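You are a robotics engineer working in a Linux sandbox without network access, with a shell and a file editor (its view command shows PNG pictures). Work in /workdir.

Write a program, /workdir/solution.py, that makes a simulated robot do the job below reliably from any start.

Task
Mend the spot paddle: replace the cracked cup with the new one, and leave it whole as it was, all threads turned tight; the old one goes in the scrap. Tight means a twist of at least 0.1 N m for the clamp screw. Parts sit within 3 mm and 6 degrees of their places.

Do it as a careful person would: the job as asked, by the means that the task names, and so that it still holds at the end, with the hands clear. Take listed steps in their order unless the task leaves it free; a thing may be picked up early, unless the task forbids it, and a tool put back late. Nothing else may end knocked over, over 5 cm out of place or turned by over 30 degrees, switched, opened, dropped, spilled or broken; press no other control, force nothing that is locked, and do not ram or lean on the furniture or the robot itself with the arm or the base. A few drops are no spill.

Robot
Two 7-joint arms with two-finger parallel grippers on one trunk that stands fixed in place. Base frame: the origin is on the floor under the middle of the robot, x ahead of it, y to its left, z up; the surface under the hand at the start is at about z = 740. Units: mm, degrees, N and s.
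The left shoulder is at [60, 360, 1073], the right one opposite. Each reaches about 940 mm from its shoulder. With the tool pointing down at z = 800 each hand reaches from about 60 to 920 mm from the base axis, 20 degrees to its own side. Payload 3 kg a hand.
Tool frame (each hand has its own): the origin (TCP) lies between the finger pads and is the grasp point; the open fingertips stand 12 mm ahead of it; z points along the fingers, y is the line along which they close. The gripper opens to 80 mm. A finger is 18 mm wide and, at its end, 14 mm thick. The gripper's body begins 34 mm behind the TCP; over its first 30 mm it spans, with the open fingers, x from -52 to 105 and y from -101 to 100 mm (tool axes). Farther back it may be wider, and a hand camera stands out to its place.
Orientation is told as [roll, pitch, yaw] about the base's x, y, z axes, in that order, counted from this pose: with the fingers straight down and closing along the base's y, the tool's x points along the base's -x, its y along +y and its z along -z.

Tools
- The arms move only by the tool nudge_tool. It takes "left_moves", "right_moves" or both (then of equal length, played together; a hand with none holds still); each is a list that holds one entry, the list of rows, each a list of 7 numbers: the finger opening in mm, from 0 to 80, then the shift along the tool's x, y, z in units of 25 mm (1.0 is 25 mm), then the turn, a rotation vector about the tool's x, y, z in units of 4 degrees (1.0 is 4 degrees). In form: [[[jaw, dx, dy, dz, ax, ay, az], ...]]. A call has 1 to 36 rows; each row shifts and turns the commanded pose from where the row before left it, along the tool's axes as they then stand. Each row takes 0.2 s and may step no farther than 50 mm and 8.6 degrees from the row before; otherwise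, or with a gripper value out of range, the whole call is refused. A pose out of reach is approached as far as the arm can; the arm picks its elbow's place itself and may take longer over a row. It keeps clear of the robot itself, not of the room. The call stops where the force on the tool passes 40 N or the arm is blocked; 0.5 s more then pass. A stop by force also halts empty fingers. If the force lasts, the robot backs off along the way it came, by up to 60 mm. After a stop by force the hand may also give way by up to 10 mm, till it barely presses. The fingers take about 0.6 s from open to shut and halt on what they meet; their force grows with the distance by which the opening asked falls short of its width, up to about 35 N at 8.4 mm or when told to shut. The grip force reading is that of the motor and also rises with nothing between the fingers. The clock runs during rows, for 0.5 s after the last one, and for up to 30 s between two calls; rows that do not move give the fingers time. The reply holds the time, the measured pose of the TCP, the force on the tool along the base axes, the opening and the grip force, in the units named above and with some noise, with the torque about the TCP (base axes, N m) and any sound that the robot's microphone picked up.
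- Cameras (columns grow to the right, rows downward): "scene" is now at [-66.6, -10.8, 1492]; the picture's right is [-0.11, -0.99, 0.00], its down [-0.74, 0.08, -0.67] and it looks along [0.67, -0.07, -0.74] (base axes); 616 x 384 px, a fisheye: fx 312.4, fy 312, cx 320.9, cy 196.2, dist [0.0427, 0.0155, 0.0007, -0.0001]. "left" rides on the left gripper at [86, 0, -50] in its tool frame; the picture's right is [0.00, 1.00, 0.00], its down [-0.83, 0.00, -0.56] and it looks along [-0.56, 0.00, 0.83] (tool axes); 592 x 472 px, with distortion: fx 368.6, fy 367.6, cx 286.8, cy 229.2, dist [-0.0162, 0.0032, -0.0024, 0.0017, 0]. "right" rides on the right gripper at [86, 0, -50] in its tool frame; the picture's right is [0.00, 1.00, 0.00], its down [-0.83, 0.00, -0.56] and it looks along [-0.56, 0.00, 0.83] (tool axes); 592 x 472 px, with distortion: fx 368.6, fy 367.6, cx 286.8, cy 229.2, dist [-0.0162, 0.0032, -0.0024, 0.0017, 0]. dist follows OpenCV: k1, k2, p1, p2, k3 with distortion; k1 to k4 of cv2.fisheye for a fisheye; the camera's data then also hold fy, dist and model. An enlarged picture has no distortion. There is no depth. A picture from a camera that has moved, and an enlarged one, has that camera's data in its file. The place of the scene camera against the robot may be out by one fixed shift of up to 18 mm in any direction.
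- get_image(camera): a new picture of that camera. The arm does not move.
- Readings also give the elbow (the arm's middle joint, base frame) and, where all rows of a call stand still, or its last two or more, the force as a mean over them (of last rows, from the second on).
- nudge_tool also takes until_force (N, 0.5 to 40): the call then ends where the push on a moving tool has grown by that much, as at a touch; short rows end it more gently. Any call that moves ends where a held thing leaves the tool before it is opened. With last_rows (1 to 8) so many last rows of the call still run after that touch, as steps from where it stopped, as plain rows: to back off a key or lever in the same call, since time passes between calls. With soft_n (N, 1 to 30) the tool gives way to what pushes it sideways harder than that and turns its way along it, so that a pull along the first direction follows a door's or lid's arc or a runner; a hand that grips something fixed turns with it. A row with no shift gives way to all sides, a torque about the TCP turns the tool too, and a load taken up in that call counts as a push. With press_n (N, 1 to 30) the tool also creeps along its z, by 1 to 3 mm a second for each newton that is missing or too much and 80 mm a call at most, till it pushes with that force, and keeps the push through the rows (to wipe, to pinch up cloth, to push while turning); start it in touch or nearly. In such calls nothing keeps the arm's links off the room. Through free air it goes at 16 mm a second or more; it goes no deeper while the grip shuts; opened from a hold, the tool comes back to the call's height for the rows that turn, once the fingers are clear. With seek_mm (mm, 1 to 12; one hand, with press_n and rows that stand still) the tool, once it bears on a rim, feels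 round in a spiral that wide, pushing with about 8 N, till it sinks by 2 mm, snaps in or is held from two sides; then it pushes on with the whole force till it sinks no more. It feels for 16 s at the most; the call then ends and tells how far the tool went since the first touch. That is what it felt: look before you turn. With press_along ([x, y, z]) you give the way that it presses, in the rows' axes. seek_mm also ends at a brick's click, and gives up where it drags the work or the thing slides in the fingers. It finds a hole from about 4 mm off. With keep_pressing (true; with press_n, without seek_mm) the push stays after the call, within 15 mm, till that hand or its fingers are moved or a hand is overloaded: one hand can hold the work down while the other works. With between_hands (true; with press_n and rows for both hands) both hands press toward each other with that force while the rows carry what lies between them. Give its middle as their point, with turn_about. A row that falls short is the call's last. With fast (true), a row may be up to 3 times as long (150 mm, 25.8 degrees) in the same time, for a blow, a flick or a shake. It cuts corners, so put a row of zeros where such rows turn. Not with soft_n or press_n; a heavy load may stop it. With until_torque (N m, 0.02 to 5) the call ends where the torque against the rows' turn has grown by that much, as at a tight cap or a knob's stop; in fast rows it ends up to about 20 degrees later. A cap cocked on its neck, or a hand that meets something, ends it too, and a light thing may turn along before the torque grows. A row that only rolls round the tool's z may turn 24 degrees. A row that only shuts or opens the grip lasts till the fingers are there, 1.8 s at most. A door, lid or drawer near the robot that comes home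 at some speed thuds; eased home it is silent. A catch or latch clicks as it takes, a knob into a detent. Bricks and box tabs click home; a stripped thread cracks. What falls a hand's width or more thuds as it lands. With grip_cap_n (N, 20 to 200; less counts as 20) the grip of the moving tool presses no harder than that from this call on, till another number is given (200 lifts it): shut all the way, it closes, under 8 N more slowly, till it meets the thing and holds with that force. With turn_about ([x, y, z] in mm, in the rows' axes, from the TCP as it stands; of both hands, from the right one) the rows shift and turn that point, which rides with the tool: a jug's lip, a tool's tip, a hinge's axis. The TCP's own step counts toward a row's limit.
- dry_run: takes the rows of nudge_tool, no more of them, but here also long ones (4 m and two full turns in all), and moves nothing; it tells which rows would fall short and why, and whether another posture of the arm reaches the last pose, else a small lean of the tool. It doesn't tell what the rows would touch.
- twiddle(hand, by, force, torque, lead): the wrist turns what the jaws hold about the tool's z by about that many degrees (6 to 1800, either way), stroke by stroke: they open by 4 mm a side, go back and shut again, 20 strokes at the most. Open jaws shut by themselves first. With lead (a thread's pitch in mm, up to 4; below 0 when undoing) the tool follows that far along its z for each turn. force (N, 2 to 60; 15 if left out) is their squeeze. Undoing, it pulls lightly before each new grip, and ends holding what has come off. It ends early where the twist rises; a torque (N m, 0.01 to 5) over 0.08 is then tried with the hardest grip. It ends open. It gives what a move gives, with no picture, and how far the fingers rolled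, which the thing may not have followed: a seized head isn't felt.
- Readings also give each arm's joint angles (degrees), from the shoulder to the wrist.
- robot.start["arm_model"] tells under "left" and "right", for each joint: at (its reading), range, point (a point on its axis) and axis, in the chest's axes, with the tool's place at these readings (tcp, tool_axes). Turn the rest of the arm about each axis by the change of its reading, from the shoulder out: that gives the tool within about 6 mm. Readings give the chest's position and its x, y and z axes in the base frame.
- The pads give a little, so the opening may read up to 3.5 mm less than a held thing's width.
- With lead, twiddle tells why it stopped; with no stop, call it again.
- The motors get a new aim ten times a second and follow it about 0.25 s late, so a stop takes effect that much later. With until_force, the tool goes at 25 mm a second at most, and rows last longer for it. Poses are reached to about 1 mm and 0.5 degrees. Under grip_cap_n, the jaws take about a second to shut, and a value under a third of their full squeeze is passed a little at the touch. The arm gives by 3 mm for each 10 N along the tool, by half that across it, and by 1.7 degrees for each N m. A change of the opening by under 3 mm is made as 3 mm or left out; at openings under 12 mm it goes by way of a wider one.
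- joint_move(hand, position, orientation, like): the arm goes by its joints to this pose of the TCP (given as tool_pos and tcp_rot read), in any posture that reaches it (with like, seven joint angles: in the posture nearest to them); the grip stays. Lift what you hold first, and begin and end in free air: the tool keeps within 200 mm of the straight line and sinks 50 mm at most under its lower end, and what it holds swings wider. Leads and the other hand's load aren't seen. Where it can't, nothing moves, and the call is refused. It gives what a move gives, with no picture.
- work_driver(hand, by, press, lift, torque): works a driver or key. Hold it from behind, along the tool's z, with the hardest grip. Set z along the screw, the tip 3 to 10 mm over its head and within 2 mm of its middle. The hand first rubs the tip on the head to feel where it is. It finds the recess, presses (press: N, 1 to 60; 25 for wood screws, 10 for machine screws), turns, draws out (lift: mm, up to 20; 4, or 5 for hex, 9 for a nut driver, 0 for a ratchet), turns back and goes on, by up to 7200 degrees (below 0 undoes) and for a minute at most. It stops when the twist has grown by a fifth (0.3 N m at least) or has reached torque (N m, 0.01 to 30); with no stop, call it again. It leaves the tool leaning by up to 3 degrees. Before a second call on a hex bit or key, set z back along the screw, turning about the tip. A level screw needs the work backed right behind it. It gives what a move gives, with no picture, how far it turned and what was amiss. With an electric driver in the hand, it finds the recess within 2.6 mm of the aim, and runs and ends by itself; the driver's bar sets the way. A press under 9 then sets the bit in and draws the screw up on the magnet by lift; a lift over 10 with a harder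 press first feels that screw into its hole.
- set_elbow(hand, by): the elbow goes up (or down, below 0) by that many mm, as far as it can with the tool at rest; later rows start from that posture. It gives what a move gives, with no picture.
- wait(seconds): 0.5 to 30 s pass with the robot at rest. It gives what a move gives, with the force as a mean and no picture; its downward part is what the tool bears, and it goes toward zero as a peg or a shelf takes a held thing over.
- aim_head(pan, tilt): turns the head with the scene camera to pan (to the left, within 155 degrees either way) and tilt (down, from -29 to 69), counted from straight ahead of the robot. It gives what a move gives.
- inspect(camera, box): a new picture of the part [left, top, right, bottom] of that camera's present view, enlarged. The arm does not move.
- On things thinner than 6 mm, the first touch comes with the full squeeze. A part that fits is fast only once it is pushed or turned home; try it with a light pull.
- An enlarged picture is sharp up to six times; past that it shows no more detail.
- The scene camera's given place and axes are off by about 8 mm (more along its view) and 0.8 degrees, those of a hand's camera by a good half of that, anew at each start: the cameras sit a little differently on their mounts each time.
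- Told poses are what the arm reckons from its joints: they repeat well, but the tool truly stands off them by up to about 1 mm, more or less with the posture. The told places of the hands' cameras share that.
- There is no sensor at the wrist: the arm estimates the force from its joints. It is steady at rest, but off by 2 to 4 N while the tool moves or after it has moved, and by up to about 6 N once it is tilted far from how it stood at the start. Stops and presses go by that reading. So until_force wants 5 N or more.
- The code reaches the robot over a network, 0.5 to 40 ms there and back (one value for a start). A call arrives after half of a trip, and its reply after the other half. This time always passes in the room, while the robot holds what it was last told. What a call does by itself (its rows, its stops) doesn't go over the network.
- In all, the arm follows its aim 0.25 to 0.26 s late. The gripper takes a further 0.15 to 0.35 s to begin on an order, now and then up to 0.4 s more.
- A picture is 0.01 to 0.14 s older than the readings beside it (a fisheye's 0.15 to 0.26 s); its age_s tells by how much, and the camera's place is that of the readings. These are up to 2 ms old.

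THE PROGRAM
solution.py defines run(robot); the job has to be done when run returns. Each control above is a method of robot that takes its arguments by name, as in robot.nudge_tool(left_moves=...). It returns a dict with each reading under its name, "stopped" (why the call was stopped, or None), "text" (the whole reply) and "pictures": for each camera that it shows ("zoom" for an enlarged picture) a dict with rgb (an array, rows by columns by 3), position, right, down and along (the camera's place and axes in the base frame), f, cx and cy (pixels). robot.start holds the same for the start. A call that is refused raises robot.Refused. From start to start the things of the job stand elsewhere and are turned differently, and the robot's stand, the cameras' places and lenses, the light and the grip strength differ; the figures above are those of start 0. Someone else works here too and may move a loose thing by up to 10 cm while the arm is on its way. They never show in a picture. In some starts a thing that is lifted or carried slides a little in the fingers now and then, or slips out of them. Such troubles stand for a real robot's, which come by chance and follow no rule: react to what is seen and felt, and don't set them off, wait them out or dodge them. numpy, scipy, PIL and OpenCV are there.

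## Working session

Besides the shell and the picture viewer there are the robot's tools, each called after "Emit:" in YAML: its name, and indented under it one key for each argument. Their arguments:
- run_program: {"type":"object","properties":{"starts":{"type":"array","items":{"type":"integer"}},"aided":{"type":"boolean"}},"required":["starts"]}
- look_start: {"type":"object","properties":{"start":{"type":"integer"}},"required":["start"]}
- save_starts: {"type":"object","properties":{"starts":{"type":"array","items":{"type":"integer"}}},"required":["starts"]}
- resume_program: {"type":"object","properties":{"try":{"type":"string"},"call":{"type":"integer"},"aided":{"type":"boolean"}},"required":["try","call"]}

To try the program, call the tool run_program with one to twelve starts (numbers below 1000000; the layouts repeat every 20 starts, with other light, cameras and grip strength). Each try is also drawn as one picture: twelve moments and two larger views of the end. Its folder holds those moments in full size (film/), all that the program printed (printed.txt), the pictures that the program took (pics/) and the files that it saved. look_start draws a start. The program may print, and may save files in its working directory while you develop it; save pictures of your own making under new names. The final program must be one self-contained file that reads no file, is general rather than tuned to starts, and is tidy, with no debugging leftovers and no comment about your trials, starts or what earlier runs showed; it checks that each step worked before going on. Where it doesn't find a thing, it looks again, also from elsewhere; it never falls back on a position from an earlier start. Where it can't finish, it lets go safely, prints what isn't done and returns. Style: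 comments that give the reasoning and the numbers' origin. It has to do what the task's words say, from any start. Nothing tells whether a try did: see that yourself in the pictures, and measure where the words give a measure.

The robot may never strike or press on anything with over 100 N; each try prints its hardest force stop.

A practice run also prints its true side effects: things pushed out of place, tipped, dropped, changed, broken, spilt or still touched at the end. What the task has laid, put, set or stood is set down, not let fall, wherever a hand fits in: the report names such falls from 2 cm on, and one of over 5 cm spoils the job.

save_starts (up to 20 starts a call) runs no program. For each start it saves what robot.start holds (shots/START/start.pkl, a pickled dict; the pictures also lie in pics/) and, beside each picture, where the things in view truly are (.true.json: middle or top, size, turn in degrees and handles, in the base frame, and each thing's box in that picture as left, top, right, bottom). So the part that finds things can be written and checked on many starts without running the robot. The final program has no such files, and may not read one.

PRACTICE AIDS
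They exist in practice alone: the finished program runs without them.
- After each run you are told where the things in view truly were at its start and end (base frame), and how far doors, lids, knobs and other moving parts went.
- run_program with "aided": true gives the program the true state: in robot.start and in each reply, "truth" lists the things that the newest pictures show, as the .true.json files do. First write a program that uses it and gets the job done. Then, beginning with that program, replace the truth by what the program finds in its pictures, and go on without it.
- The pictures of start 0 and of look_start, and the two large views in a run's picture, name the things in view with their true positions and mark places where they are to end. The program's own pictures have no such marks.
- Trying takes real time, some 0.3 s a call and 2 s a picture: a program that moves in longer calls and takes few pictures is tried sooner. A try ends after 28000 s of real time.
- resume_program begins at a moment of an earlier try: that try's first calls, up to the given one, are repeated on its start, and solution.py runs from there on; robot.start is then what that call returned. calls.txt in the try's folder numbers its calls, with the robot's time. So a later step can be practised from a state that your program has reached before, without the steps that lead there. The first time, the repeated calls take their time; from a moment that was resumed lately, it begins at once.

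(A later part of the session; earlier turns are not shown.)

Emit:
run_program:
  starts: [120,121,123,124,132,135]
  aided: true

```text
start 120: the program ran to its end; ended at 486 s after 249 calls; force stops 0; side effects: none; picture: runs/028_start120/film.png
truly, at the start (base frame, mm): new cup middle [595.0, 250.0, 765.0], turned -90.0 degrees; rubber pad strip middle [455.0, 50.0, 794.0], turned -90.0 degrees; clamp bar middle [455.0, 50.0, 801.0], turned -90.0 degrees; screw cover middle [455.0, 50.0, 813.0], turned -90.0 degrees; cracked cup middle [414.0, 50.0, 783.0], turned -90.0 degrees; scrap top [575.0, -90.0, 752.0], turned -90.0 degrees; paddle carrier middle [427.0, 50.0, 780.0], turned -90.0 degrees; spot paddle board middle [485.0, 50.0, 756.0], turned -90.0 degrees; red scrap tray middle [575.0, -90.0, 760.0], turned -90.0 degrees; cross screwdriver middle [435.0, -208.0, 763.0], turned 0.0 degrees; spot paddle leaflet middle [786.0, 60.0, 873.0], turned -86.0 degrees
truly, at the end (base frame, mm): new cup middle [594.0, 250.0, 765.0], turned -90.0 degrees; rubber pad strip middle [476.0, 240.0, 758.0], turned -90.0 degrees; clamp bar middle [420.0, 240.0, 760.0], turned -90.0 degrees; clamp screw middle [415.0, -85.0, 763.0], turned 137.0 degrees; clamp screw middle [415.0, -130.0, 763.0], turned 134.0 degrees; screw cover middle [363.0, 239.0, 762.0], turned -90.0 degrees; cracked cup middle [575.0, -92.0, 769.0], turned -90.0 degrees; scrap top [575.0, -90.0, 752.0], turned -90.0 degrees; cross screwdriver middle [435.0, -208.0, 763.0], turned 0.0 degrees; red scrap tray middle [575.0, -90.0, 760.0], turned -90.0 degrees
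[479s #246] Giving up: the scrap tray was not found. Not done: scrap the cracked cup; fit the new cup; fit the pad strip; fit the clamp bar; do up the left screw; do up the right screw; press the cover on.
cpu 23

start 121: the program ran to its end; ended at 387 s after 183 calls; force stops 16, the hardest at 56 N; side effects: spotp carrier was pushed out of place; picture: runs/028_start121/film.png
truly, at the start (base frame, mm): new cup middle [629.0, -31.0, 765.0], turned 11.0 degrees; rubber pad strip middle [505.0, -50.0, 794.0], turned -90.0 degrees; clamp bar middle [505.0, -50.0, 801.0], turned -90.0 degrees; screw cover middle [505.0, -50.0, 813.0], turned -90.0 degrees; cracked cup middle [464.0, -50.0, 783.0], turned -90.0 degrees; scrap top [625.0, -190.0, 752.0], turned -90.0 degrees; cross screwdriver middle [485.0, -308.0, 763.0], turned 0.0 degrees; spot paddle leaflet middle [836.0, -3.0, 873.0], turned -94.0 degrees; spot paddle board middle [535.0, -50.0, 756.0], turned -90.0 degrees; paddle carrier middle [477.0, -50.0, 780.0], turned -90.0 degrees; red scrap tray middle [625.0, -190.0, 760.0], turned -90.0 degrees
truly, at the end (base frame, mm): new cup middle [630.0, -30.0, 765.0], turned 10.0 degrees; rubber pad strip middle [530.0, 134.0, 774.0], turned -88.0 degrees; clamp bar middle [469.0, 150.0, 760.0], turned -86.0 degrees; clamp screw middle [465.0, -185.0, 763.0], turned 123.0 degrees; clamp screw middle [466.0, -230.0, 763.0], turned 141.0 degrees; screw cover middle [412.0, 149.0, 762.0], turned -87.0 degrees; cracked cup middle [476.0, 33.0, 783.0], turned -84.0 degrees; scrap top [625.0, -190.0, 752.0], turned -90.0 degrees; cross screwdriver middle [485.0, -308.0, 763.0], turned 0.0 degrees; red scrap tray middle [625.0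, -190.0, 760.0], turned -90.0 degrees; sponge middle [690.0, 720.0, 820.0]
[325s #140] Trying again: the pad strip slipped out of the fingers.
[362s #165] Trying again: the hand did not get the pad strip to its place.
[365s #167] Trying again: the hand did not get the pad strip to its place.
[367s #169] Trying again: the hand did not get the pad strip to its place.
[369s #171] Trying again: the hand did not get the pad strip to its place.
[372s #173] Trying again: the hand did not get the pad strip to its place.
[374s #175] Trying again: the hand did not get the pad strip to its place.
[377s #177] Trying again: the hand did not get the pad strip to its place.
[377s #177] Giving up: the pad strip could not be put in its place. Not done: take the pad strip off; scrap the cracked cup; fit the new cup; fit the pad strip; fit the clamp bar; do up the left screw; do up the right screw; press the cover on.
cpu 11

start 123: the program ran to its end; ended at 1057 s after 487 calls; force stops 1, the hardest at 40 N; side effects: none; picture: runs/028_start123/film.png
truly, at the start (base frame, mm): new cup middle [523.0, 139.0, 765.0], turned -83.0 degrees; clamp bar middle [405.0, 0.0, 801.0], turned -90.0 degrees; screw cover middle [405.0, 0.0, 813.0], turned -90.0 degrees; cracked cup middle [364.0, 0.0, 783.0], turned -90.0 degrees; scrap top [525.0, -140.0, 752.0], turned -90.0 degrees; red scrap tray middle [525.0, -140.0, 760.0], turned -90.0 degrees; spot paddle leaflet middle [745.0, -25.0, 873.0], turned -85.0 degrees; cross screwdriver middle [385.0, -258.0, 763.0], turned 0.0 degrees; spot paddle board middle [435.0, 0.0, 756.0], turned -90.0 degrees; paddle carrier middle [377.0, 0.0, 780.0], turned -90.0 degrees; yellow sorting bin middle [900.0, 395.0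, 767.0], turned -90.0 degrees; grey sorting bin middle [900.0, -395.0, 767.0], turned -90.0 degrees
truly, at the end (base frame, mm): new cup middle [363.0, -1.0, 783.0], turned -90.0 degrees; rubber pad strip middle [403.0, -2.0, 794.0], turned -90.0 degrees; clamp bar middle [403.0, -1.0, 801.0], turned -90.0 degrees; clamp screw middle [403.0, 35.0, 796.0], turned 106.0 degrees; clamp screw middle [403.0, -37.0, 796.0], turned 117.0 degrees; screw cover middle [403.0, -1.0, 813.0], turned -90.0 degrees; cracked cup middle [525.0, -140.0, 769.0], turned -180.0 degrees; scrap top [525.0, -140.0, 752.0], turned -90.0 degrees; cross screwdriver middle [385.0, -258.0, 763.0], turned 0.0 degrees; red scrap tray middle [525.0, -140.0, 760.0], turned -90.0 degrees; sponge middle [590.0, 770.0, 820.0]
[320s #136] Trying again: the fingers missed the pad strip.
[332s #146] Trying again: the fingers missed the pad strip.
[344s #156] Trying again: the fingers missed the pad strip.
[493s #254] Trying again: the fingers missed the left screw.
[506s #264] Trying again: the fingers missed the left screw.
[518s #274] Trying again: the fingers missed the left screw.
[530s #284] Trying again: the fingers missed the left screw.
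[542s #294] Trying again: the fingers missed the left screw.
[555s #304] Trying again: the fingers missed the left screw.
[1051s #484] The paddle is mended.
cpu 19

start 124: the program ran to its end; ended at 521 s after 257 calls; force stops 0; side effects: none; picture: runs/028_start124/film.png
truly, at the start (base frame, mm): new cup middle [669.0, 193.0, 765.0], turned -109.0 degrees; rubber pad strip middle [505.0, -100.0, 794.0], turned -90.0 degrees; clamp bar middle [505.0, -100.0, 801.0], turned -90.0 degrees; screw cover middle [505.0, -100.0, 813.0], turned -90.0 degrees; cracked cup middle [464.0, -100.0, 783.0], turned -90.0 degrees; scrap top [625.0, -240.0, 752.0], turned -90.0 degrees; paddle carrier middle [477.0, -100.0, 780.0], turned -90.0 degrees; spot paddle board middle [535.0, -100.0, 756.0], turned -90.0 degrees; red scrap tray middle [625.0, -240.0, 760.0], turned -90.0 degrees; cross screwdriver middle [485.0, -358.0, 763.0], turned 0.0 degrees; spot paddle leaflet middle [861.0, -134.0, 873.0], turned -95.0 degrees
truly, at the end (base frame, mm): new cup middle [669.0, 193.0, 765.0], turned -108.0 degrees; rubber pad strip middle [526.0, 90.0, 758.0], turned -90.0 degrees; clamp bar middle [470.0, 90.0, 760.0], turned -90.0 degrees; clamp screw middle [465.0, -235.0, 763.0], turned 137.0 degrees; clamp screw middle [465.0, -279.0, 763.0], turned 133.0 degrees; screw cover middle [412.0, 89.0, 762.0], turned -90.0 degrees; cracked cup middle [626.0, -240.0, 769.0], turned -90.0 degrees; scrap top [625.0, -240.0, 752.0], turned -90.0 degrees; cross screwdriver middle [485.0, -358.0, 763.0], turned 0.0 degrees; red scrap tray middle [625.0, -240.0, 760.0], turned -90.0 degrees; sponge middle [690.0, 670.0, 820.0]; paddle carrier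 middle [476.0, -99.0, 780.0], turned -90.0 degrees; spot paddle board middle [535.0, -100.0, 756.0], turned -90.0 degrees
truly, parts that move: disinfectant spray trigger turns from 0 (shut) to 22 (open) degrees: -0 at the start, -0 to -0 on the way, -0 at the end
[514s #254] Giving up: the scrap tray was not found. Not done: scrap the cracked cup; fit the new cup; fit the pad strip; fit the clamp bar; do up the left screw; do up the right screw; press the cover on.
cpu 26

start 132: the program ran to its end; ended at 522 s after 271 calls; force stops 0; side effects: none; picture: runs/028_start132/film.png
truly, at the start (base frame, mm): new cup middle [535.0, 118.0, 765.0], turned -173.0 degrees; clamp bar middle [405.0, 0.0, 801.0], turned -90.0 degrees; screw cover middle [405.0, 0.0, 813.0], turned -90.0 degrees; cracked cup middle [364.0, 0.0, 783.0], turned -90.0 degrees; scrap top [525.0, -140.0, 752.0], turned -90.0 degrees; cross screwdriver middle [385.0, -258.0, 763.0], turned 0.0 degrees; red scrap tray middle [525.0, -140.0, 760.0], turned -90.0 degrees; spot paddle leaflet middle [760.0, -50.0, 873.0], turned -87.0 degrees
truly, at the end (base frame, mm): new cup middle [535.0, 118.0, 765.0], turned -173.0 degrees; rubber pad strip middle [428.0, 190.0, 758.0], turned -90.0 degrees; clamp bar middle [372.0, 191.0, 760.0], turned -90.0 degrees; clamp screw middle [365.0, -135.0, 763.0], turned 125.0 degrees; clamp screw middle [365.0, -180.0, 763.0], turned 143.0 degrees; screw cover middle [315.0, 191.0, 762.0], turned -90.0 degrees; cracked cup middle [523.0, -141.0, 769.0], turned 89.0 degrees; scrap top [525.0, -140.0, 752.0], turned -90.0 degrees; cross screwdriver middle [385.0, -258.0, 763.0], turned 0.0 degrees; red scrap tray middle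 [525.0, -140.0, 760.0], turned -90.0 degrees
[319s #136] Trying again: the fingers missed the pad strip.
[329s #143] Trying again: the fingers met something beside the pad strip.
[338s #150] Trying again: the fingers met something beside the pad strip.
[516s #268] Giving up: the scrap tray was not found. Not done: scrap the cracked cup; fit the new cup; fit the pad strip; fit the clamp bar; do up the left screw; do up the right screw; press the cover on.
cpu 23

start 135: the program ran to its end; ended at 489 s after 248 calls; force stops 0; side effects: none; picture: runs/028_start135/film.png
truly, at the start (base frame, mm): new cup middle [642.0, 149.0, 765.0], turned -21.0 degrees; rubber pad strip middle [505.0, 50.0, 794.0], turned -90.0 degrees; clamp bar middle [505.0, 50.0, 801.0], turned -90.0 degrees; screw cover middle [505.0, 50.0, 813.0], turned -90.0 degrees; cracked cup middle [464.0, 50.0, 783.0], turned -90.0 degrees; scrap top [625.0, -90.0, 752.0], turned -90.0 degrees; cross screwdriver middle [485.0, -208.0, 763.0], turned 0.0 degrees; red scrap tray middle [625.0, -90.0, 760.0], turned -90.0 degrees; paddle carrier middle [477.0, 50.0, 780.0], turned -90.0 degrees; spot paddle board middle [535.0, 50.0, 756.0], turned -90.0 degrees; spot paddle leaflet middle [832.0, 25.0, 873.0], turned -93.0 degrees
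truly, at the end (base frame, mm): new cup middle [642.0, 149.0, 765.0], turned -21.0 degrees; rubber pad strip middle [527.0, 239.0, 758.0], turned -90.0 degrees; clamp bar middle [469.0, 240.0, 760.0], turned -90.0 degrees; clamp screw middle [466.0, -85.0, 763.0], turned 150.0 degrees; clamp screw middle [466.0, -130.0, 763.0], turned 148.0 degrees; screw cover middle [412.0, 240.0, 762.0], turned -90.0 degrees; cracked cup middle [625.0, -91.0, 769.0], turned 90.0 degrees; scrap top [625.0, -90.0, 752.0], turned -90.0 degrees; cross screwdriver middle [485.0, -208.0, 763.0], turned 0.0 degrees
[482s #245] Giving up: the scrap tray was not found. Not done: scrap the cracked cup; fit the new cup; fit the pad strip; fit the clamp bar; do up the left screw; do up the right screw; press the cover on.
cpu 23
```

```bash
cd /workdir && wc -l src/*.py && cat src/e_job.py
```

```text
   88 src/a_geometry.py
  132 src/b_parts.py
  117 src/b_shapes.py
  264 src/c_vision.py
  168 src/d_arm.py
  450 src/e_job.py
   82 src/x_dev.py
 1301 total


# ----------------------------------------------------------------------- job

HOVER = 45    # above a grasp, the whole part is in the picture
THREAD = 4    # a screw is in by 4 turns of 1 mm
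SURE = 0.5    # right poses find 60 to 95 % of their edges and colours, wrong ones under half
# Holes take the pins from 1.3 mm off, so tries 1 mm apart leave no gap.
PECKS = [(0, 0), (0, 0), (0, 1), (0, -1), (1, 0), (-1, 0), (0, 2), (0, -2), (1.5, 1.5), (-1.5, -1.5), (1.5, -1.5), (-1.5, 1.5)]


class Bench:
    """What stands where, and the two arms that work on it."""

    def __init__(self, robot):
        self.robot, self.busy = robot, None
        self.left, self.right = Arm(robot, "left"), Arm(robot, "right")
        self.board, self.stand = Thing("board", BOARD + FITTINGS), Thing("stand", STAND)
        self.carrier, self.tray = Thing("carrier", CARRIER), Thing("scrap tray", TRAY, twins=spins(4))
        self.old, self.new = cup_part("cracked cup", YELLOW), cup_part("new cup", BLUE)
        # The cup's wall leaves no room for a finger beside the strip, except at its end.
        self.strip = flat_part("pad strip", slat(5, BLACK), 44, [0.9], (-46, -25, 0, 25))
        self.bar = flat_part("clamp bar", slat(9, STEEL), 49, [4.5, 1], (0, -20, 20, -42))
        self.cover = flat_part("screw cover", COVER, 59, [2, 6], (0, -20, 20, -42))
        self.screws = [screw_part("left screw", 1), screw_part("right screw", -1)]
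        stack = [self.old, self.strip, self.bar, *self.screws, self.cover]
        for part in stack:
            part.place = self.seat_of(part)
        self.things = [self.board, self.stand, self.carrier, self.tray, self.new, *stack]
        self.taken = Shape()  # places on the board that turned out not to be free

    # ------------------------------------------------------------ the scene

    def seat_of(self, part):
        return Place(self.carrier, part.seat, PIN_TOP - part.seat[2, 3])

    def shape_of(self, thing):
        """Its shape with all that sits on it."""
        return thing.shape + union(part.shape.at(part.place.offset) for part in self.things if part.place and part.place.base is thing)

    def around(self, *spared):
        """All that is known to stand there, but for these things and those in the hands."""
        spared += (self.left.load, self.right.load)
        pairs = [(thing, thing.place.base if thing.place else thing) for thing in self.things]
        return TABLE + union(thing.shape.at(thing.where) for thing, base in pairs
                             if base.pose is not None and not base.lost and thing not in spared and base not in spared)

    def obstacles(self, *spared):
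        return self.around(*spared) + LEAFLET.at(self.board.pose)

    def go(self, arm, goal):
        """Takes an arm over everything to a pose, with the other one out of the way."""
        if self.busy not in (None, arm):
            self.park(self.busy)
        self.busy = arm
        ceiling = self.around().points[:, 2].max(initial=BOARD_TOP + PIN_TOP) + 10
        return arm.travel(goal, ceiling) or arm.travel(goal, ceiling + 30)

    def park(self, arm):
        self.busy = None
        arm.travel(pose(450, 430 * arm.side, 1020) @ DOWN, BOARD_TOP + 130)

    # -------------------------------------------------------------- looking

    def orbit(self, arm, point, distance):
        """Three views of a point from three sides."""
        views, middle = [], arm.wrist_middle(point)
        for yaw in sorted((middle - 85, middle, middle + 85), reverse=arm.yaw > middle):
            goal = arm.lookout(point, distance, yaw)
            while self.board.pose is not None and arm.body.at(goal).room(self.obstacles()) < 25:
                goal = raised(goal, 20)
            self.go(arm, goal)
            views.append(arm.view())
        return views

    def calibrate(self, arm):
        """Finds carrier and board, and by them how the camera sits on this hand and tints its pictures."""
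        shape = self.shape_of(self.carrier)
        for x, y in (500, 0), (550, 150), (550, -150), (400, 0), (650, 0):
            point = np.array([x, y, BOARD_TOP])
            self.go(arm, arm.lookout(point, 450, 0))
            views = [arm.view()]
            floor = TABLE.at(pose(z=8))
            C = search(self.old.shape.at(self.old.seat) + COVER.at(self.cover.seat), [SAME], views, floor, point, 400)
            if C is None:
                continue
            C = level(C)
            views += self.orbit(arm, carry(C, np.array([-15, 0, 40])), 200)

            # Each view alone puts the carrier somewhere; the right mount makes them agree.
            def seen(view, p, T):
                return view.pose @ inv(view.pose @ nudge(p[:6])) @ T
            singly = [refine(shape, C, [view], [8, 8, 5, 0.7, 0.7, 1], Shape()) for view in views]
            marks = shape.points[::40]
            p = least_squares(lambda p: np.r_[
                np.concatenate([(view.pixels(marks, seen(view, p, C @ pose(*p[6:]))) - view.pixels(marks, T)).ravel() / 5
                                for view, T in zip(views, singly)]),
                p / [5, 5, 5, 0.6, 0.6, 0.6, 20, 20, 0.5, 5]], np.zeros(10), loss="soft_l1").x
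            fix, C = nudge(p[:6]), C @ pose(*p[6:])
            for view in views:
                view.pose = view.pose @ fix

            # Then all edges of all views settle mount, carrier and board together.
            board = BOARD + FITTINGS + STAND.at(STAND_AT)
            B = C @ inv(CARRIER_AT)
            if support(board, B, views, shape.at(C))[0] < SURE:
                B = refine(board, B, views, [50, 50, 0.3, 0.1, 0.1, 8], shape.at(C))
            p = adjust([(view, what, lambda p, view=view, T=T, k=k: seen(view, p, T @ pose(*p[k:k + 4])))
                        for view in views for what, T, k in ((shape, C, 6), (board, B, 10))],
                       np.zeros(14), [4, 4, 4, 0.5, 0.5, 0.5] + [3, 3, 0.3, 1] * 2, Shape(), (5, 4, 3, 2, 1.5))
            C, B = C @ pose(*p[6:10]), B @ pose(*p[10:])
            for view in views:
                view.pose = view.pose @ nudge(p[:6])
            if min(support(shape, C, views, Shape())[0], support(board, B, views, shape.at(C))[0]) > SURE:
                arm.mount = arm.mount @ fix @ nudge(p[:6])
                arm.cast = np.median(np.concatenate([view.tints_at(view.pixels(view.shown(BOARD, B, shape.at(C)).spots[:, :3], B))
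                                                     for view in views]), axis=0) - COLOURS[SLATE, :3]
                self.carrier.pose, self.board.pose, self.stand.pose = C, B, B @ STAND_AT
                return
        raise Trouble("the paddle was not found")

    def fit(self, thing, views, start=None, doubt=(3, 3, 0.5, 0.5, 0.5, 2)):
        """Corrects a thing's pose by the views; False if they don't show it there."""
        if thing is self.stand:
            start, doubt = self.board.pose @ STAND_AT, (1.1, 1.1, 0.2, 0.1, 0.1, 0.3)
        elif start is None:
            start = thing.pose
            if thing in (self.carrier, self.tray):
                start, doubt = level(start), (3, 3, 0.3, 0.2, 0.2, 1.5)
        shape, around = self.shape_of(thing), self.around(thing)
        T = refine(shape, start, views, doubt, around)
        if min(support(shape, T, views, around)) < SURE:
            return False
        thing.pose, thing.lost = T, False
        return True

    def seek(self, thing, views, point, radius):
        """Searches the views for a thing; of its twin poses, the one nearest to the last is kept."""
        T = search(self.shape_of(thing), thing.lies, views, self.around(thing), point, radius)
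        if T is not None and thing.pose is not None:
            T = min((T @ twin for twin in thing.twins), key=lambda T: apart(T, thing.pose)[1])
        return T

    def find(self, arm, thing, haunts=()):
        """Looks for a thing where it was last, then over ever more of the table."""
        points = [carry(self.board.pose, np.array([x, y, 20]))
                  for x, y in ((0, 0), (60, 200), (-100, 180), (-100, -180), (60, -200), (-200, 0), (0, 380), (0, -380))]
        if thing.pose is not None:
            last = np.r_[carry(thing.pose, thing.shape.middle)[:2], BOARD_TOP + 20]
            points = [last] + sorted(points, key=lambda point: norm(point - last))
        for point in points:
            views = self.orbit(arm, point, 260)
            if thing is not self.carrier:
                self.fit(self.carrier, views)
            for T in [*haunts, self.seek(thing, views, point, 170)]:
                if T is not None and support(self.shape_of(thing), T, views, self.around(thing))[0] > 0.8 * SURE:
                    near = self.orbit(arm, carry(T, thing.shape.middle), 170)
                    if self.fit(thing, near, T, (2, 2, 2, 2, 2, 2)):
                        return
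        raise Trouble(f"the {thing.name} was not found")

    def survey(self):
        """Finds the loose things."""
        middle = self.board.pose[:3, 3]
        self.go(self.left, self.left.lookout(middle + [40, 0, 0], 450, 0))
        views = [self.left.view()]
        for thing in self.tray, self.new:
            T = self.seek(thing, views, middle, 450)
            if T is None or tilt(T) > 4 or not self.fit(thing, views, level(T) @ pose(z=-thing.shape.points[:, 2].min()), (3, 3, 0.3, 0.3, 0.3, 2)):
                thing.pose = T
                self.find(self.left, thing)

    # ------------------------------------------------------ moving the parts

    def room(self, arm, T, grip, obstacles):
        """The room for the hand, open and shut, that holds a thing at T in this way."""
        body = hand(grip.opening) + hand(grip.width)
        return body.at(T @ grip.tool).room(obstacles) if arm.reaches(T @ grip.tool) else -np.inf

    def choose_grip(self, arm, thing, place):
        """The first grip with room both here and at the place; else the one with most room here."""
        obstacles, T = self.obstacles(thing), thing.where
        rooms = {grip: self.room(arm, T, grip, obstacles) for grip in thing.grips}
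        for twin in thing.twins:
            for grip in thing.grips:
                if rooms[grip] > 0.3 and self.room(arm, raised(place.pose, place.fall) @ twin, grip, obstacles) > 0:
                    return grip
        grip = max(thing.grips, key=lambda grip: min(rooms[grip], 1))
        if rooms[grip] < -2:
            raise Trouble(f"the {thing.name} lies so that it cannot be grasped")
        return grip

    def spare_place(self, arm, thing):
        """A free pair of rests, else a free patch of the board, that the hand can get at."""
        if thing in self.screws:
            return Place(self.stand, STAND_HOLES[self.screws.index(thing)], 23, fall=4)
        height = -thing.shape.points[:, 2].min()
        patches = [pose(x, y, height, yaw) for yaw in (0, 90, -90, 180) for x in range(-150, 160, 20) for y in range(-270, 280, 20)]
        here = inv(self.board.pose) @ thing.where
        patches.sort(key=lambda T: norm(T[:2, 3] - here[:2, 3]) + abs(heading(T)))
        obstacles, loose = self.obstacles(thing), self.obstacles(thing, self.board) + self.taken
        fittings, grips = FITTINGS.at(self.board.pose), [thing.grips[0], arm.grip if arm.load else thing.grips[0]]
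        for offset in RESTS * (thing in (self.cover, self.bar, self.strip)) + patches:
            T, shape = self.board.pose @ offset, thing.shape.at(offset)
            # The screwdriver lies along the board's right edge.
            inside = np.all(abs(shape.points[:, :2] - [0, 55]) < [170, 235])
            if (inside and shape.at(self.board.pose).room(loose if offset[2, 3] == 8 else loose + fittings) > 7
                    and all(self.room(arm, T, grip, obstacles) > 0 for grip in grips)):
                return Place(self.board, offset, play=np.inf)
        raise Trouble(f"there is no free place for the {thing.name}")

    def locate(self, arm, thing, place, haunts):
        """Brings the open hand over a thing and measures where that is.  Gives the grip to take it by."""
        whole = thing.place.base if thing.place else thing
        for searched in False, True:
            for lost in place.base, whole:
                if lost.lost:
                    self.find(arm, lost, haunts if lost is thing else ())
            grip = self.choose_grip(arm, thing, place)
            arm.jaw = grip.opening
            if not self.go(arm, thing.where @ grip.tool @ pose(z=-HOVER)):
                raise Mishap(f"the hand did not get to the {thing.name}")
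            views = [arm.view()]
            whole.lost = not (self.fit(whole, views) or searched or whole is self.stand)
            if whole is thing and not thing.lost and place.base in (self.carrier, self.tray) and norm((thing.pose - place.pose)[:3, 3]) < 20:
                place.base.lost = not (self.fit(place.base, views) or searched)
            if not (whole.lost or place.base.lost):
                return grip

    def pick(self, arm, thing, grip):
        T = thing.where
        goal = T @ grip.tool
        arm.jaw = grip.opening
        arm.move(goal @ pose(z=-16))
        short = arm.lower(goal @ pose(z=-2))
        if short < 1.5:
            # Where the tips have to get within a hair of something, they feel for it.
            if self.room(arm, raised(T, -1.5), grip, self.obstacles(thing)) < 0:
                short = max(arm.touch(goal) + 0.6, -1)
            arm.move(raised(goal, short), 1.5, free=False)
        if short > 2.5:
            raise Mishap(f"the fingers met something beside the {thing.name}")
        arm.grip = Grip(inv(T) @ arm.pose, grip.opening, grip.width)
        arm.set_jaw(0)
        thing.loosen()
        if not arm.grasps():
            raise Mishap(f"the fingers missed the {thing.name}")
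        # The fingers centre the thing between them and turn it square to them.
        slid = as_nudge(inv(grip.tool) @ arm.grip.tool) * [1, 0, 1, 0, 1, 0]
        arm.load, arm.grip.tool = thing, grip.tool @ nudge(slid)
        if not arm.move(raised(arm.aim, 30), 5) and not arm.move(raised(goal, 30), 5):
            arm.load = None
            raise Mishap(f"the {thing.name} did not come free")

    def put(self, arm, place):
        thing = arm.load
        obstacles = self.obstacles()
        twin = next((twin for twin in thing.twins
                     if self.room(arm, raised(place.pose, place.fall) @ twin, arm.grip, obstacles) > -1.5), None)
        if twin is None:
            raise Mishap(f"the {thing.name} has to be taken another way")

        def goal(height, x=0, y=0):
            return place.pose @ pose(x, y, height) @ twin @ arm.grip.tool
        for peck in PECKS if place.play < 3 else PECKS[:1]:
            for _ in range(4):
                over = goal(place.depth + 16)
                if not self.go(arm, over):
                    raise Mishap(f"the hand did not get the {thing.name} to its place")
                arm.check_grip()
                # The stand cannot have gone, and the cup hides the tray, which is wide enough anyway.
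                if place.play < 3 and not self.fit(place.base, [arm.view()]) and place.base is self.carrier:
                    self.find(arm, place.base)
                if max(apart(over, goal(place.depth + 16))) < 4:
                    break
            arm.move(goal(place.depth + 6, *peck), rest=1)
            arm.move(goal(place.depth + 3, *peck), rest=1)
            if self.snap(arm, goal(0, *peck)) if thing is self.cover and place.depth else arm.lower(goal(place.fall, *peck)) < 1.8:
                arm.load, thing.pose = None, place.pose @ twin
                self.let_go(arm)
                return
            arm.move(raised(arm.aim, place.depth + 5), 4)
        if place.base is self.board:
            self.taken += thing.shape.at(place.pose)
        place.base.lost = place.base in (self.carrier, self.tray)
        raise Mishap(f"the {thing.name} did not go into its place")

    def snap(self, arm, goal):
        """Presses the cover home.  It meets its catch 1 mm early, and snaps past it at 12 to 17 N."""
        if arm.lower(goal) > 2.5:
            return False
        arm.heard = ""
        while arm.lag < 8 and "snap" not in arm.heard and arm.move(raised(arm.aim, -2), 1, free=False):
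            pass
        home = "snap" in arm.heard or arm.pose[2, 3] < goal[2, 3] + 0.5
        arm.move(raised(arm.aim, arm.lag), 2, free=False)
        return home

    def let_go(self, arm):
        """Opens the fingers and draws them straight back."""
        arm.set_jaw(max(arm.grip.opening if arm.grip else 18, arm.jaw))
        arm.move(arm.aim @ pose(z=-30))

    def bring(self, arm, thing, place):
        """Gets a thing to a place, whatever happens on the way.  Each round begins with a look."""
        haunts = [thing.where, place.pose]
        for _ in range(8):
            try:
                if arm.load:
                    self.put(arm, self.spare_place(arm, thing))
                grip = self.locate(arm, thing, place, haunts)
                if not thing.place and place.holds(thing):
                    thing.place = place if place.play < 3 else None
                    return
                self.pick(arm, thing, grip)
                self.put(arm, place)
            except Mishap as mishap:
                print(f"Trying again: {mishap}.")
                if not arm.load:
                    self.let_go(arm)
        raise Trouble(f"the {thing.name} could not be put in its place")

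    def mouth_of(self, screw):
        """Where it stands on its thread before that has taken."""
        return Place(self.carrier, raised(screw.seat, THREAD), 23 - THREAD)

    def set_aside(self, arm, thing):
        self.bring(arm, thing, self.spare_place(arm, thing))

    def seat(self, thing):
        self.bring(self.left, thing, self.seat_of(thing))

    def scrap(self):
        """The cup's middle, 41 mm from its holes, goes over the middle of the tray's 4 mm floor."""
        obstacles = self.obstacles(self.old)
        places = [Place(self.tray, spin @ pose(41, 0, 4 + 22.7), 21, 15) for spin in spins(4)]
        self.bring(self.right, self.old, max(places, key=lambda place: min(1, self.room(self.right, place.pose, self.old.grips[0], obstacles))))

    # ----------------------------------------------------------- the screws

    def straddle(self, screw, yaw):
        """Sets the open fingers round a screw in the carrier, their tips 0.9 mm over the bar."""
        arm, tool = self.right, screw.seat @ pose(0, 0, 12, yaw) @ DOWN
        arm.grip = screw.grips[0]
        for _ in range(4):
            arm.set_jaw(arm.grip.opening)
            self.go(arm, raised(self.carrier.pose @ tool, HOVER))
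            if not self.fit(self.carrier, [arm.view()]):
                self.find(arm, self.carrier)
                continue
            goal = self.carrier.pose @ tool
            arm.move(raised(goal, 12))
            bar = arm.lower(raised(goal, 3)) + 3
            bar = arm.touch(goal) if bar < 4.5 else bar
            if abs(bar) < 2:
                arm.move(raised(goal, bar + 2), 2, free=False)
                arm.move(raised(goal, bar + 0.9), 2)
                return
        raise Trouble(f"the fingers did not get round the {screw.name}")

    def spin(self, screw, way, strokes):
        """Turns a screw with the finger tips, 80 degrees a stroke: more would meet a pin.  Ends gripping it."""
        arm, step = self.right, way * np.array([0, 0, 20 / 360, 0, 0, 20])
        stroke = [(0, step)] * 4 + [(18, STILL)] + [(18, -step)] * 4 + [(0, STILL)]
        for _ in range(10):
            self.straddle(screw, 90 + 40 * way)
            going = arm.set_jaw(0) and arm.grasps()
            while going and strokes > 0:
                going = arm.send(stroke * 3) and arm.grasps() and apart(arm.pose, arm.aim)[0] < 2.5
                strokes -= 3 if going else 1
            if going:
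                return
        raise Trouble(f"the {screw.name} could not be turned")

    def undo(self, screw):
        """4 turns are 18 strokes.  A screw that is free follows a lift of 3 mm."""
        arm = self.right
        for strokes in 21, 6, 6, 6:
            self.spin(screw, -1, strokes)
            grasp = arm.aim
            arm.move(raised(grasp, 3), 1.5, free=False)
            free = arm.lag > -1.5 and arm.grasps()
            arm.move(grasp, 1.5, free=False)
            if free:
                self.let_go(arm)
                screw.place = self.mouth_of(screw)
                return self.set_aside(arm, screw)
        raise Trouble(f"the {screw.name} did not come loose")

    def do_up(self, screw):
        """Up to a turn more than the 18 strokes passes before the thread takes; once tight, the fingers slip."""
        arm = self.right
        self.bring(arm, screw, self.mouth_of(screw))
        for strokes in 24, 9, 9, 9:
            self.spin(screw, 1, strokes)
            grasp = arm.pose
            arm.reply = self.robot.twiddle(hand=arm.name, by=45, force=35, torque=0.12, lead=1)
            tight = "torque" in str(arm.reply["stopped"])
            arm.resync()
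            # Its head, 4 mm high, must also lie on the bar.
            arm.set_jaw(18)
            arm.move(raised(grasp, 12))
            arm.set_jaw(0)
            proud = arm.touch(raised(grasp, 4 - 0.9))
            arm.move(raised(grasp, 30))
            if tight and proud < 1.2:
                screw.place = self.seat_of(screw)
                return
        raise Trouble(f"the {screw.name} did not get tight")

    def leave(self):
        """Sets down what is still held, opens the hands and takes them away."""
        for arm in self.left, self.right:
            if arm is not self.busy:
                continue
            try:
                if arm.load:
                    self.put(arm, self.spare_place(arm, arm.load))
            except (Mishap, Trouble):
                if arm.load:
                    arm.lower(raised(arm.aim, BOARD_TOP - arm.body.at(arm.aim).points[:, 2].min()))
            arm.load = None
            self.let_go(arm)
            self.park(arm)


def run(robot):
    bench = Bench(robot)
    left, right, screws = bench.left, bench.right, bench.screws
    steps = [("clear the view", bench.park, left),
             ("find the paddle with the right hand", bench.calibrate, right),
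             ("find the paddle with the left hand", bench.calibrate, left),
             ("find the scrap tray and the new cup", bench.survey),
             ("take the cover off", bench.set_aside, left, bench.cover),
             *[(f"take the {screw.name} out", bench.undo, screw) for screw in screws],
             *[(f"take the {part.name} off", bench.set_aside, left, part) for part in (bench.bar, bench.strip)],
             ("scrap the cracked cup", bench.scrap),
             *[(f"fit the {part.name}", bench.seat, part) for part in (bench.new, bench.strip, bench.bar)],
             *[(f"do up the {screw.name}", bench.do_up, screw) for screw in screws],
             ("press the cover on", bench.seat, bench.cover)]
    try:
        while steps:
            _, step, *arguments = steps[0]
            step(*arguments)
            steps.pop(0)
        print("The paddle is mended.")
    except (Mishap, Trouble, robot.Refused) as reason:
        print(f"Giving up: {reason}. Not done: {'; '.join(step[0] for step in steps)}.")
    finally:
        bench.leave()
```

```bash
cd /workdir && cat src/d_arm.py
```

```text
# ---------------------------------------------------------------------- arms

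class Arm:
    """One arm with its camera, moved to poses in the base frame."""

    def __init__(self, robot, name):
        self.robot, self.name = robot, name
        self.side = 1 if name == "left" else -1
        self.shoulder = np.array([60, 360 * self.side, 1073])
        self.reply, self.jaw, self.yaw = robot.start, 80, 0
        self.resync()
        told, camera = robot.start["pictures"][name], np.eye(4)
        camera[:3] = np.transpose([told[key] for key in ("right", "down", "along", "position")])
        self.mount, self.cast = inv(self.pose) @ nudge(as_nudge(camera)), np.zeros(3)
        self.load = self.grip = None  # what it holds, and how
        self.heard = ""

    def reading(self, what):
        return self.reply[f"{self.name}_{what}"]

    @property
    def pose(self):
        T = np.eye(4)
        T[:3, :3] = Rotation.from_euler("xyz", self.reading("tcp_rot"), degrees=True).as_matrix()
        T[:3, 3] = self.reading("tool_pos")
        return T @ DOWN

    @property
    def gap(self):
        return self.reading("finger_gap")

    @property
    def lag(self):
        """How far the tool is held above its aim; it pushes with 3.3 N a mm."""
        return self.pose[2, 3] - self.aim[2, 3]

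    @property
    def body(self):
        """The hand and its load, in the tool's frame."""
        return hand(round(self.gap)) + (self.load.shape.at(inv(self.grip.tool)) if self.load else Shape())

    # Rows add to the pose last commanded, not to the one reached, so that
    # pose is kept account of as `aim`.

    def set_aim(self, T):
        self.aim = T
        self.yaw += wrap(heading(T) - self.yaw)

    def resync(self):
        """After a stop, the robot commands the pose that the tool has."""
        self.set_aim(self.pose)
        self.readings = 1

    def send(self, steps, free=False, **options):
        """Plays (opening, step) pairs.  False if the arm was stopped or fell short."""
        for first in range(0, len(steps), 36):
            some = steps[first:first + 36]
            rows = [[float(jaw), *map(float, np.divide(v, [25, 25, 25, 4, 4, 4]))] for jaw, v in some]
            self.reply = self.robot.nudge_tool(**{self.name + "_moves": [rows]}, **options)
            self.heard += str(self.reply.get("heard", ""))
            for self.jaw, v in some:
                self.set_aim(self.aim @ nudge(v))
            stopped = self.reply["stopped"]
            if stopped:
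                self.resync()
                if "left the tool" in stopped:
                    self.send([(self.jaw, STILL)] * 5)  # the fingers tell only once they have shut
            if self.load and not self.grasps():
                thing, self.load = self.load, None
                thing.pose, thing.lost = self.pose @ inv(self.grip.tool), True
                raise Mishap(f"the {thing.name} slipped out of the fingers")
            if stopped:
                return False
        if free:
            # In free air the reading is the aim plus some 0.5 mm and 0.3
            # degrees of joint friction.  Angles are averaged for longer,
            # since their error grows into a shift on every long move.
            self.readings = min(self.readings + 1, 12)
            error = as_nudge(inv(self.aim) @ self.pose)
            if norm(error[:3]) > 6 or norm(error[3:]) > 3:
                self.resync()
                return False
            self.set_aim(self.aim @ nudge(np.r_[error[:3] / 2, error[3:] / self.readings]))
        return True

    def set_jaw(self, jaw):
        return self.send([(jaw, STILL)]) or self.send([(jaw, STILL)])

    def grasps(self):
        """Whether the opening suits the grip; the pads give by up to 3.5 mm."""
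        return max(0.5, self.grip.width - 4) < self.gap < self.grip.width + 2

    def wrist_middle(self, point):
        """The yaw in the middle of the last joint's range, -209 to 119 degrees."""
        out = point - self.shoulder
        return np.degrees(np.arctan2(out[1], out[0])) - 45 * self.side

    def reaches(self, T):
        return abs(wrap(heading(T) - self.wrist_middle(T[:3, 3]))) < 158 and tilt(T) > 130

    def line(self, A, yaw_a, B, yaw_b, stride):
        """The steps of a straight move, at most `stride` mm and 8 degrees each."""
        lean_a, lean_b = (pose(yaw=-yaw) @ T for yaw, T in ((yaw_a, A), (yaw_b, B)))
        lean = np.r_[0, 0, 0, as_nudge(inv(lean_a) @ lean_b)[3:]]
        count = int(max(norm(B[:3, 3] - A[:3, 3]) / stride, (abs(yaw_b - yaw_a) + norm(lean)) / 8) + 0.999)
        way = []
        for t in np.linspace(0, 1, count + 1):
            T = pose(yaw=yaw_a + t * (yaw_b - yaw_a)) @ lean_a @ nudge(t * lean)
            T[:3, 3] = (1 - t) * A[:3, 3] + t * B[:3, 3]
            way.append(T)
        return [(self.jaw, as_nudge(inv(a) @ b)) for a, b in zip(way, way[1:])]

    def move(self, goal, stride=8, rest=0, free=True, **options):
        """Goes straight to a pose nearby; `rest` more rows let the arm settle."""
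        steps = self.line(self.aim, self.yaw, goal, self.yaw + wrap(heading(goal) - self.yaw), stride)
        return self.send(steps + [(self.jaw, STILL)] * rest, free, **options)

    def travel(self, goal, ceiling):
        """Goes up till hand and load are above that height, across, and down to the pose."""
        points, middle = self.body.points, self.wrist_middle(goal[:3, 3])
        yaw = middle + wrap(heading(goal) - middle)
        if norm(goal[:2, 3] - self.aim[:2, 3]) < 8 and apart(goal, self.aim)[1] < 8:
            return self.move(goal, rest=2)
        start, end = (raised(T, max(0, ceiling - carry(T, points)[:, 2].min())) for T in (self.aim, goal))
        steps = self.line(self.aim, self.yaw, start, self.yaw, 20)
        steps += self.line(start, self.yaw, end, yaw, 25 if self.load else 40)
        return self.send(steps + self.line(end, yaw, goal, yaw, 15) + [(self.jaw, STILL)] * 2, free=True)

    def lower(self, goal, force=12):
        """Goes gently down to a pose; gives how far short of it the tool is held up."""
        for _ in range(4):  # a knock in passing also ends the call, so go on while that gains
            before = self.pose
            if self.move(goal, 1.5, free=False, until_force=force) or apart(before, self.pose)[0] < 0.7:
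                break
        return self.pose[2, 3] - goal[2, 3]

    def touch(self, goal):
        """Feels for a surface at about this pose, with 8 N; gives how far above the pose it is."""
        self.move(raised(goal, 3))
        self.move(raised(goal, -2.5), 1.2, free=False)
        return self.pose[2, 3] - goal[2, 3]

    def lookout(self, point, distance, yaw):
        """The upright pose that puts a point in the middle of the picture."""
        T = pose(yaw=yaw) @ DOWN
        T[:3, 3] = point - carry(T @ self.mount, np.array([0, 0, distance]))
        return T

    def view(self):
        picture = self.robot.get_image(camera=self.name)["pictures"][self.name]
        return View(picture, self.pose @ self.mount, self.body.at(self.pose), self.cast)

    def check_grip(self):
        """Measures how the load now lies in the fingers."""
        shape, T = self.load.shape, inv(self.grip.tool)
        box = [190, 230, 390, 440] if shape is SCREW else None  # the finger tips, enlarged
        reply = self.robot.inspect(camera=self.name, box=box) if box else self.robot.get_image(camera=self.name)
        views = [View(reply["pictures"]["zoom" if box else self.name], self.mount, hand(round(self.gap)), self.cast)]
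        # The pads let it slide only along them, mostly downward, and turn only about the line
        # between them.  One picture tells depth poorly, so a wider slide has to be plain to be believed.
        best = -1
        for doubt in [0.8, 0.4, 2.5, 0.7, 4, 0.7], [3, 0.5, 4, 1, 8, 1], [8, 0.5, 8, 1, 20, 1]:
            found = refine(shape, T, views, doubt, Shape(), pivot=np.array([0, 0, 8]))
            share = support(shape, found, views, Shape())[0]
            if share > best + 0.09:
                best, self.grip = share, Grip(inv(found), self.grip.opening, self.grip.width)
```

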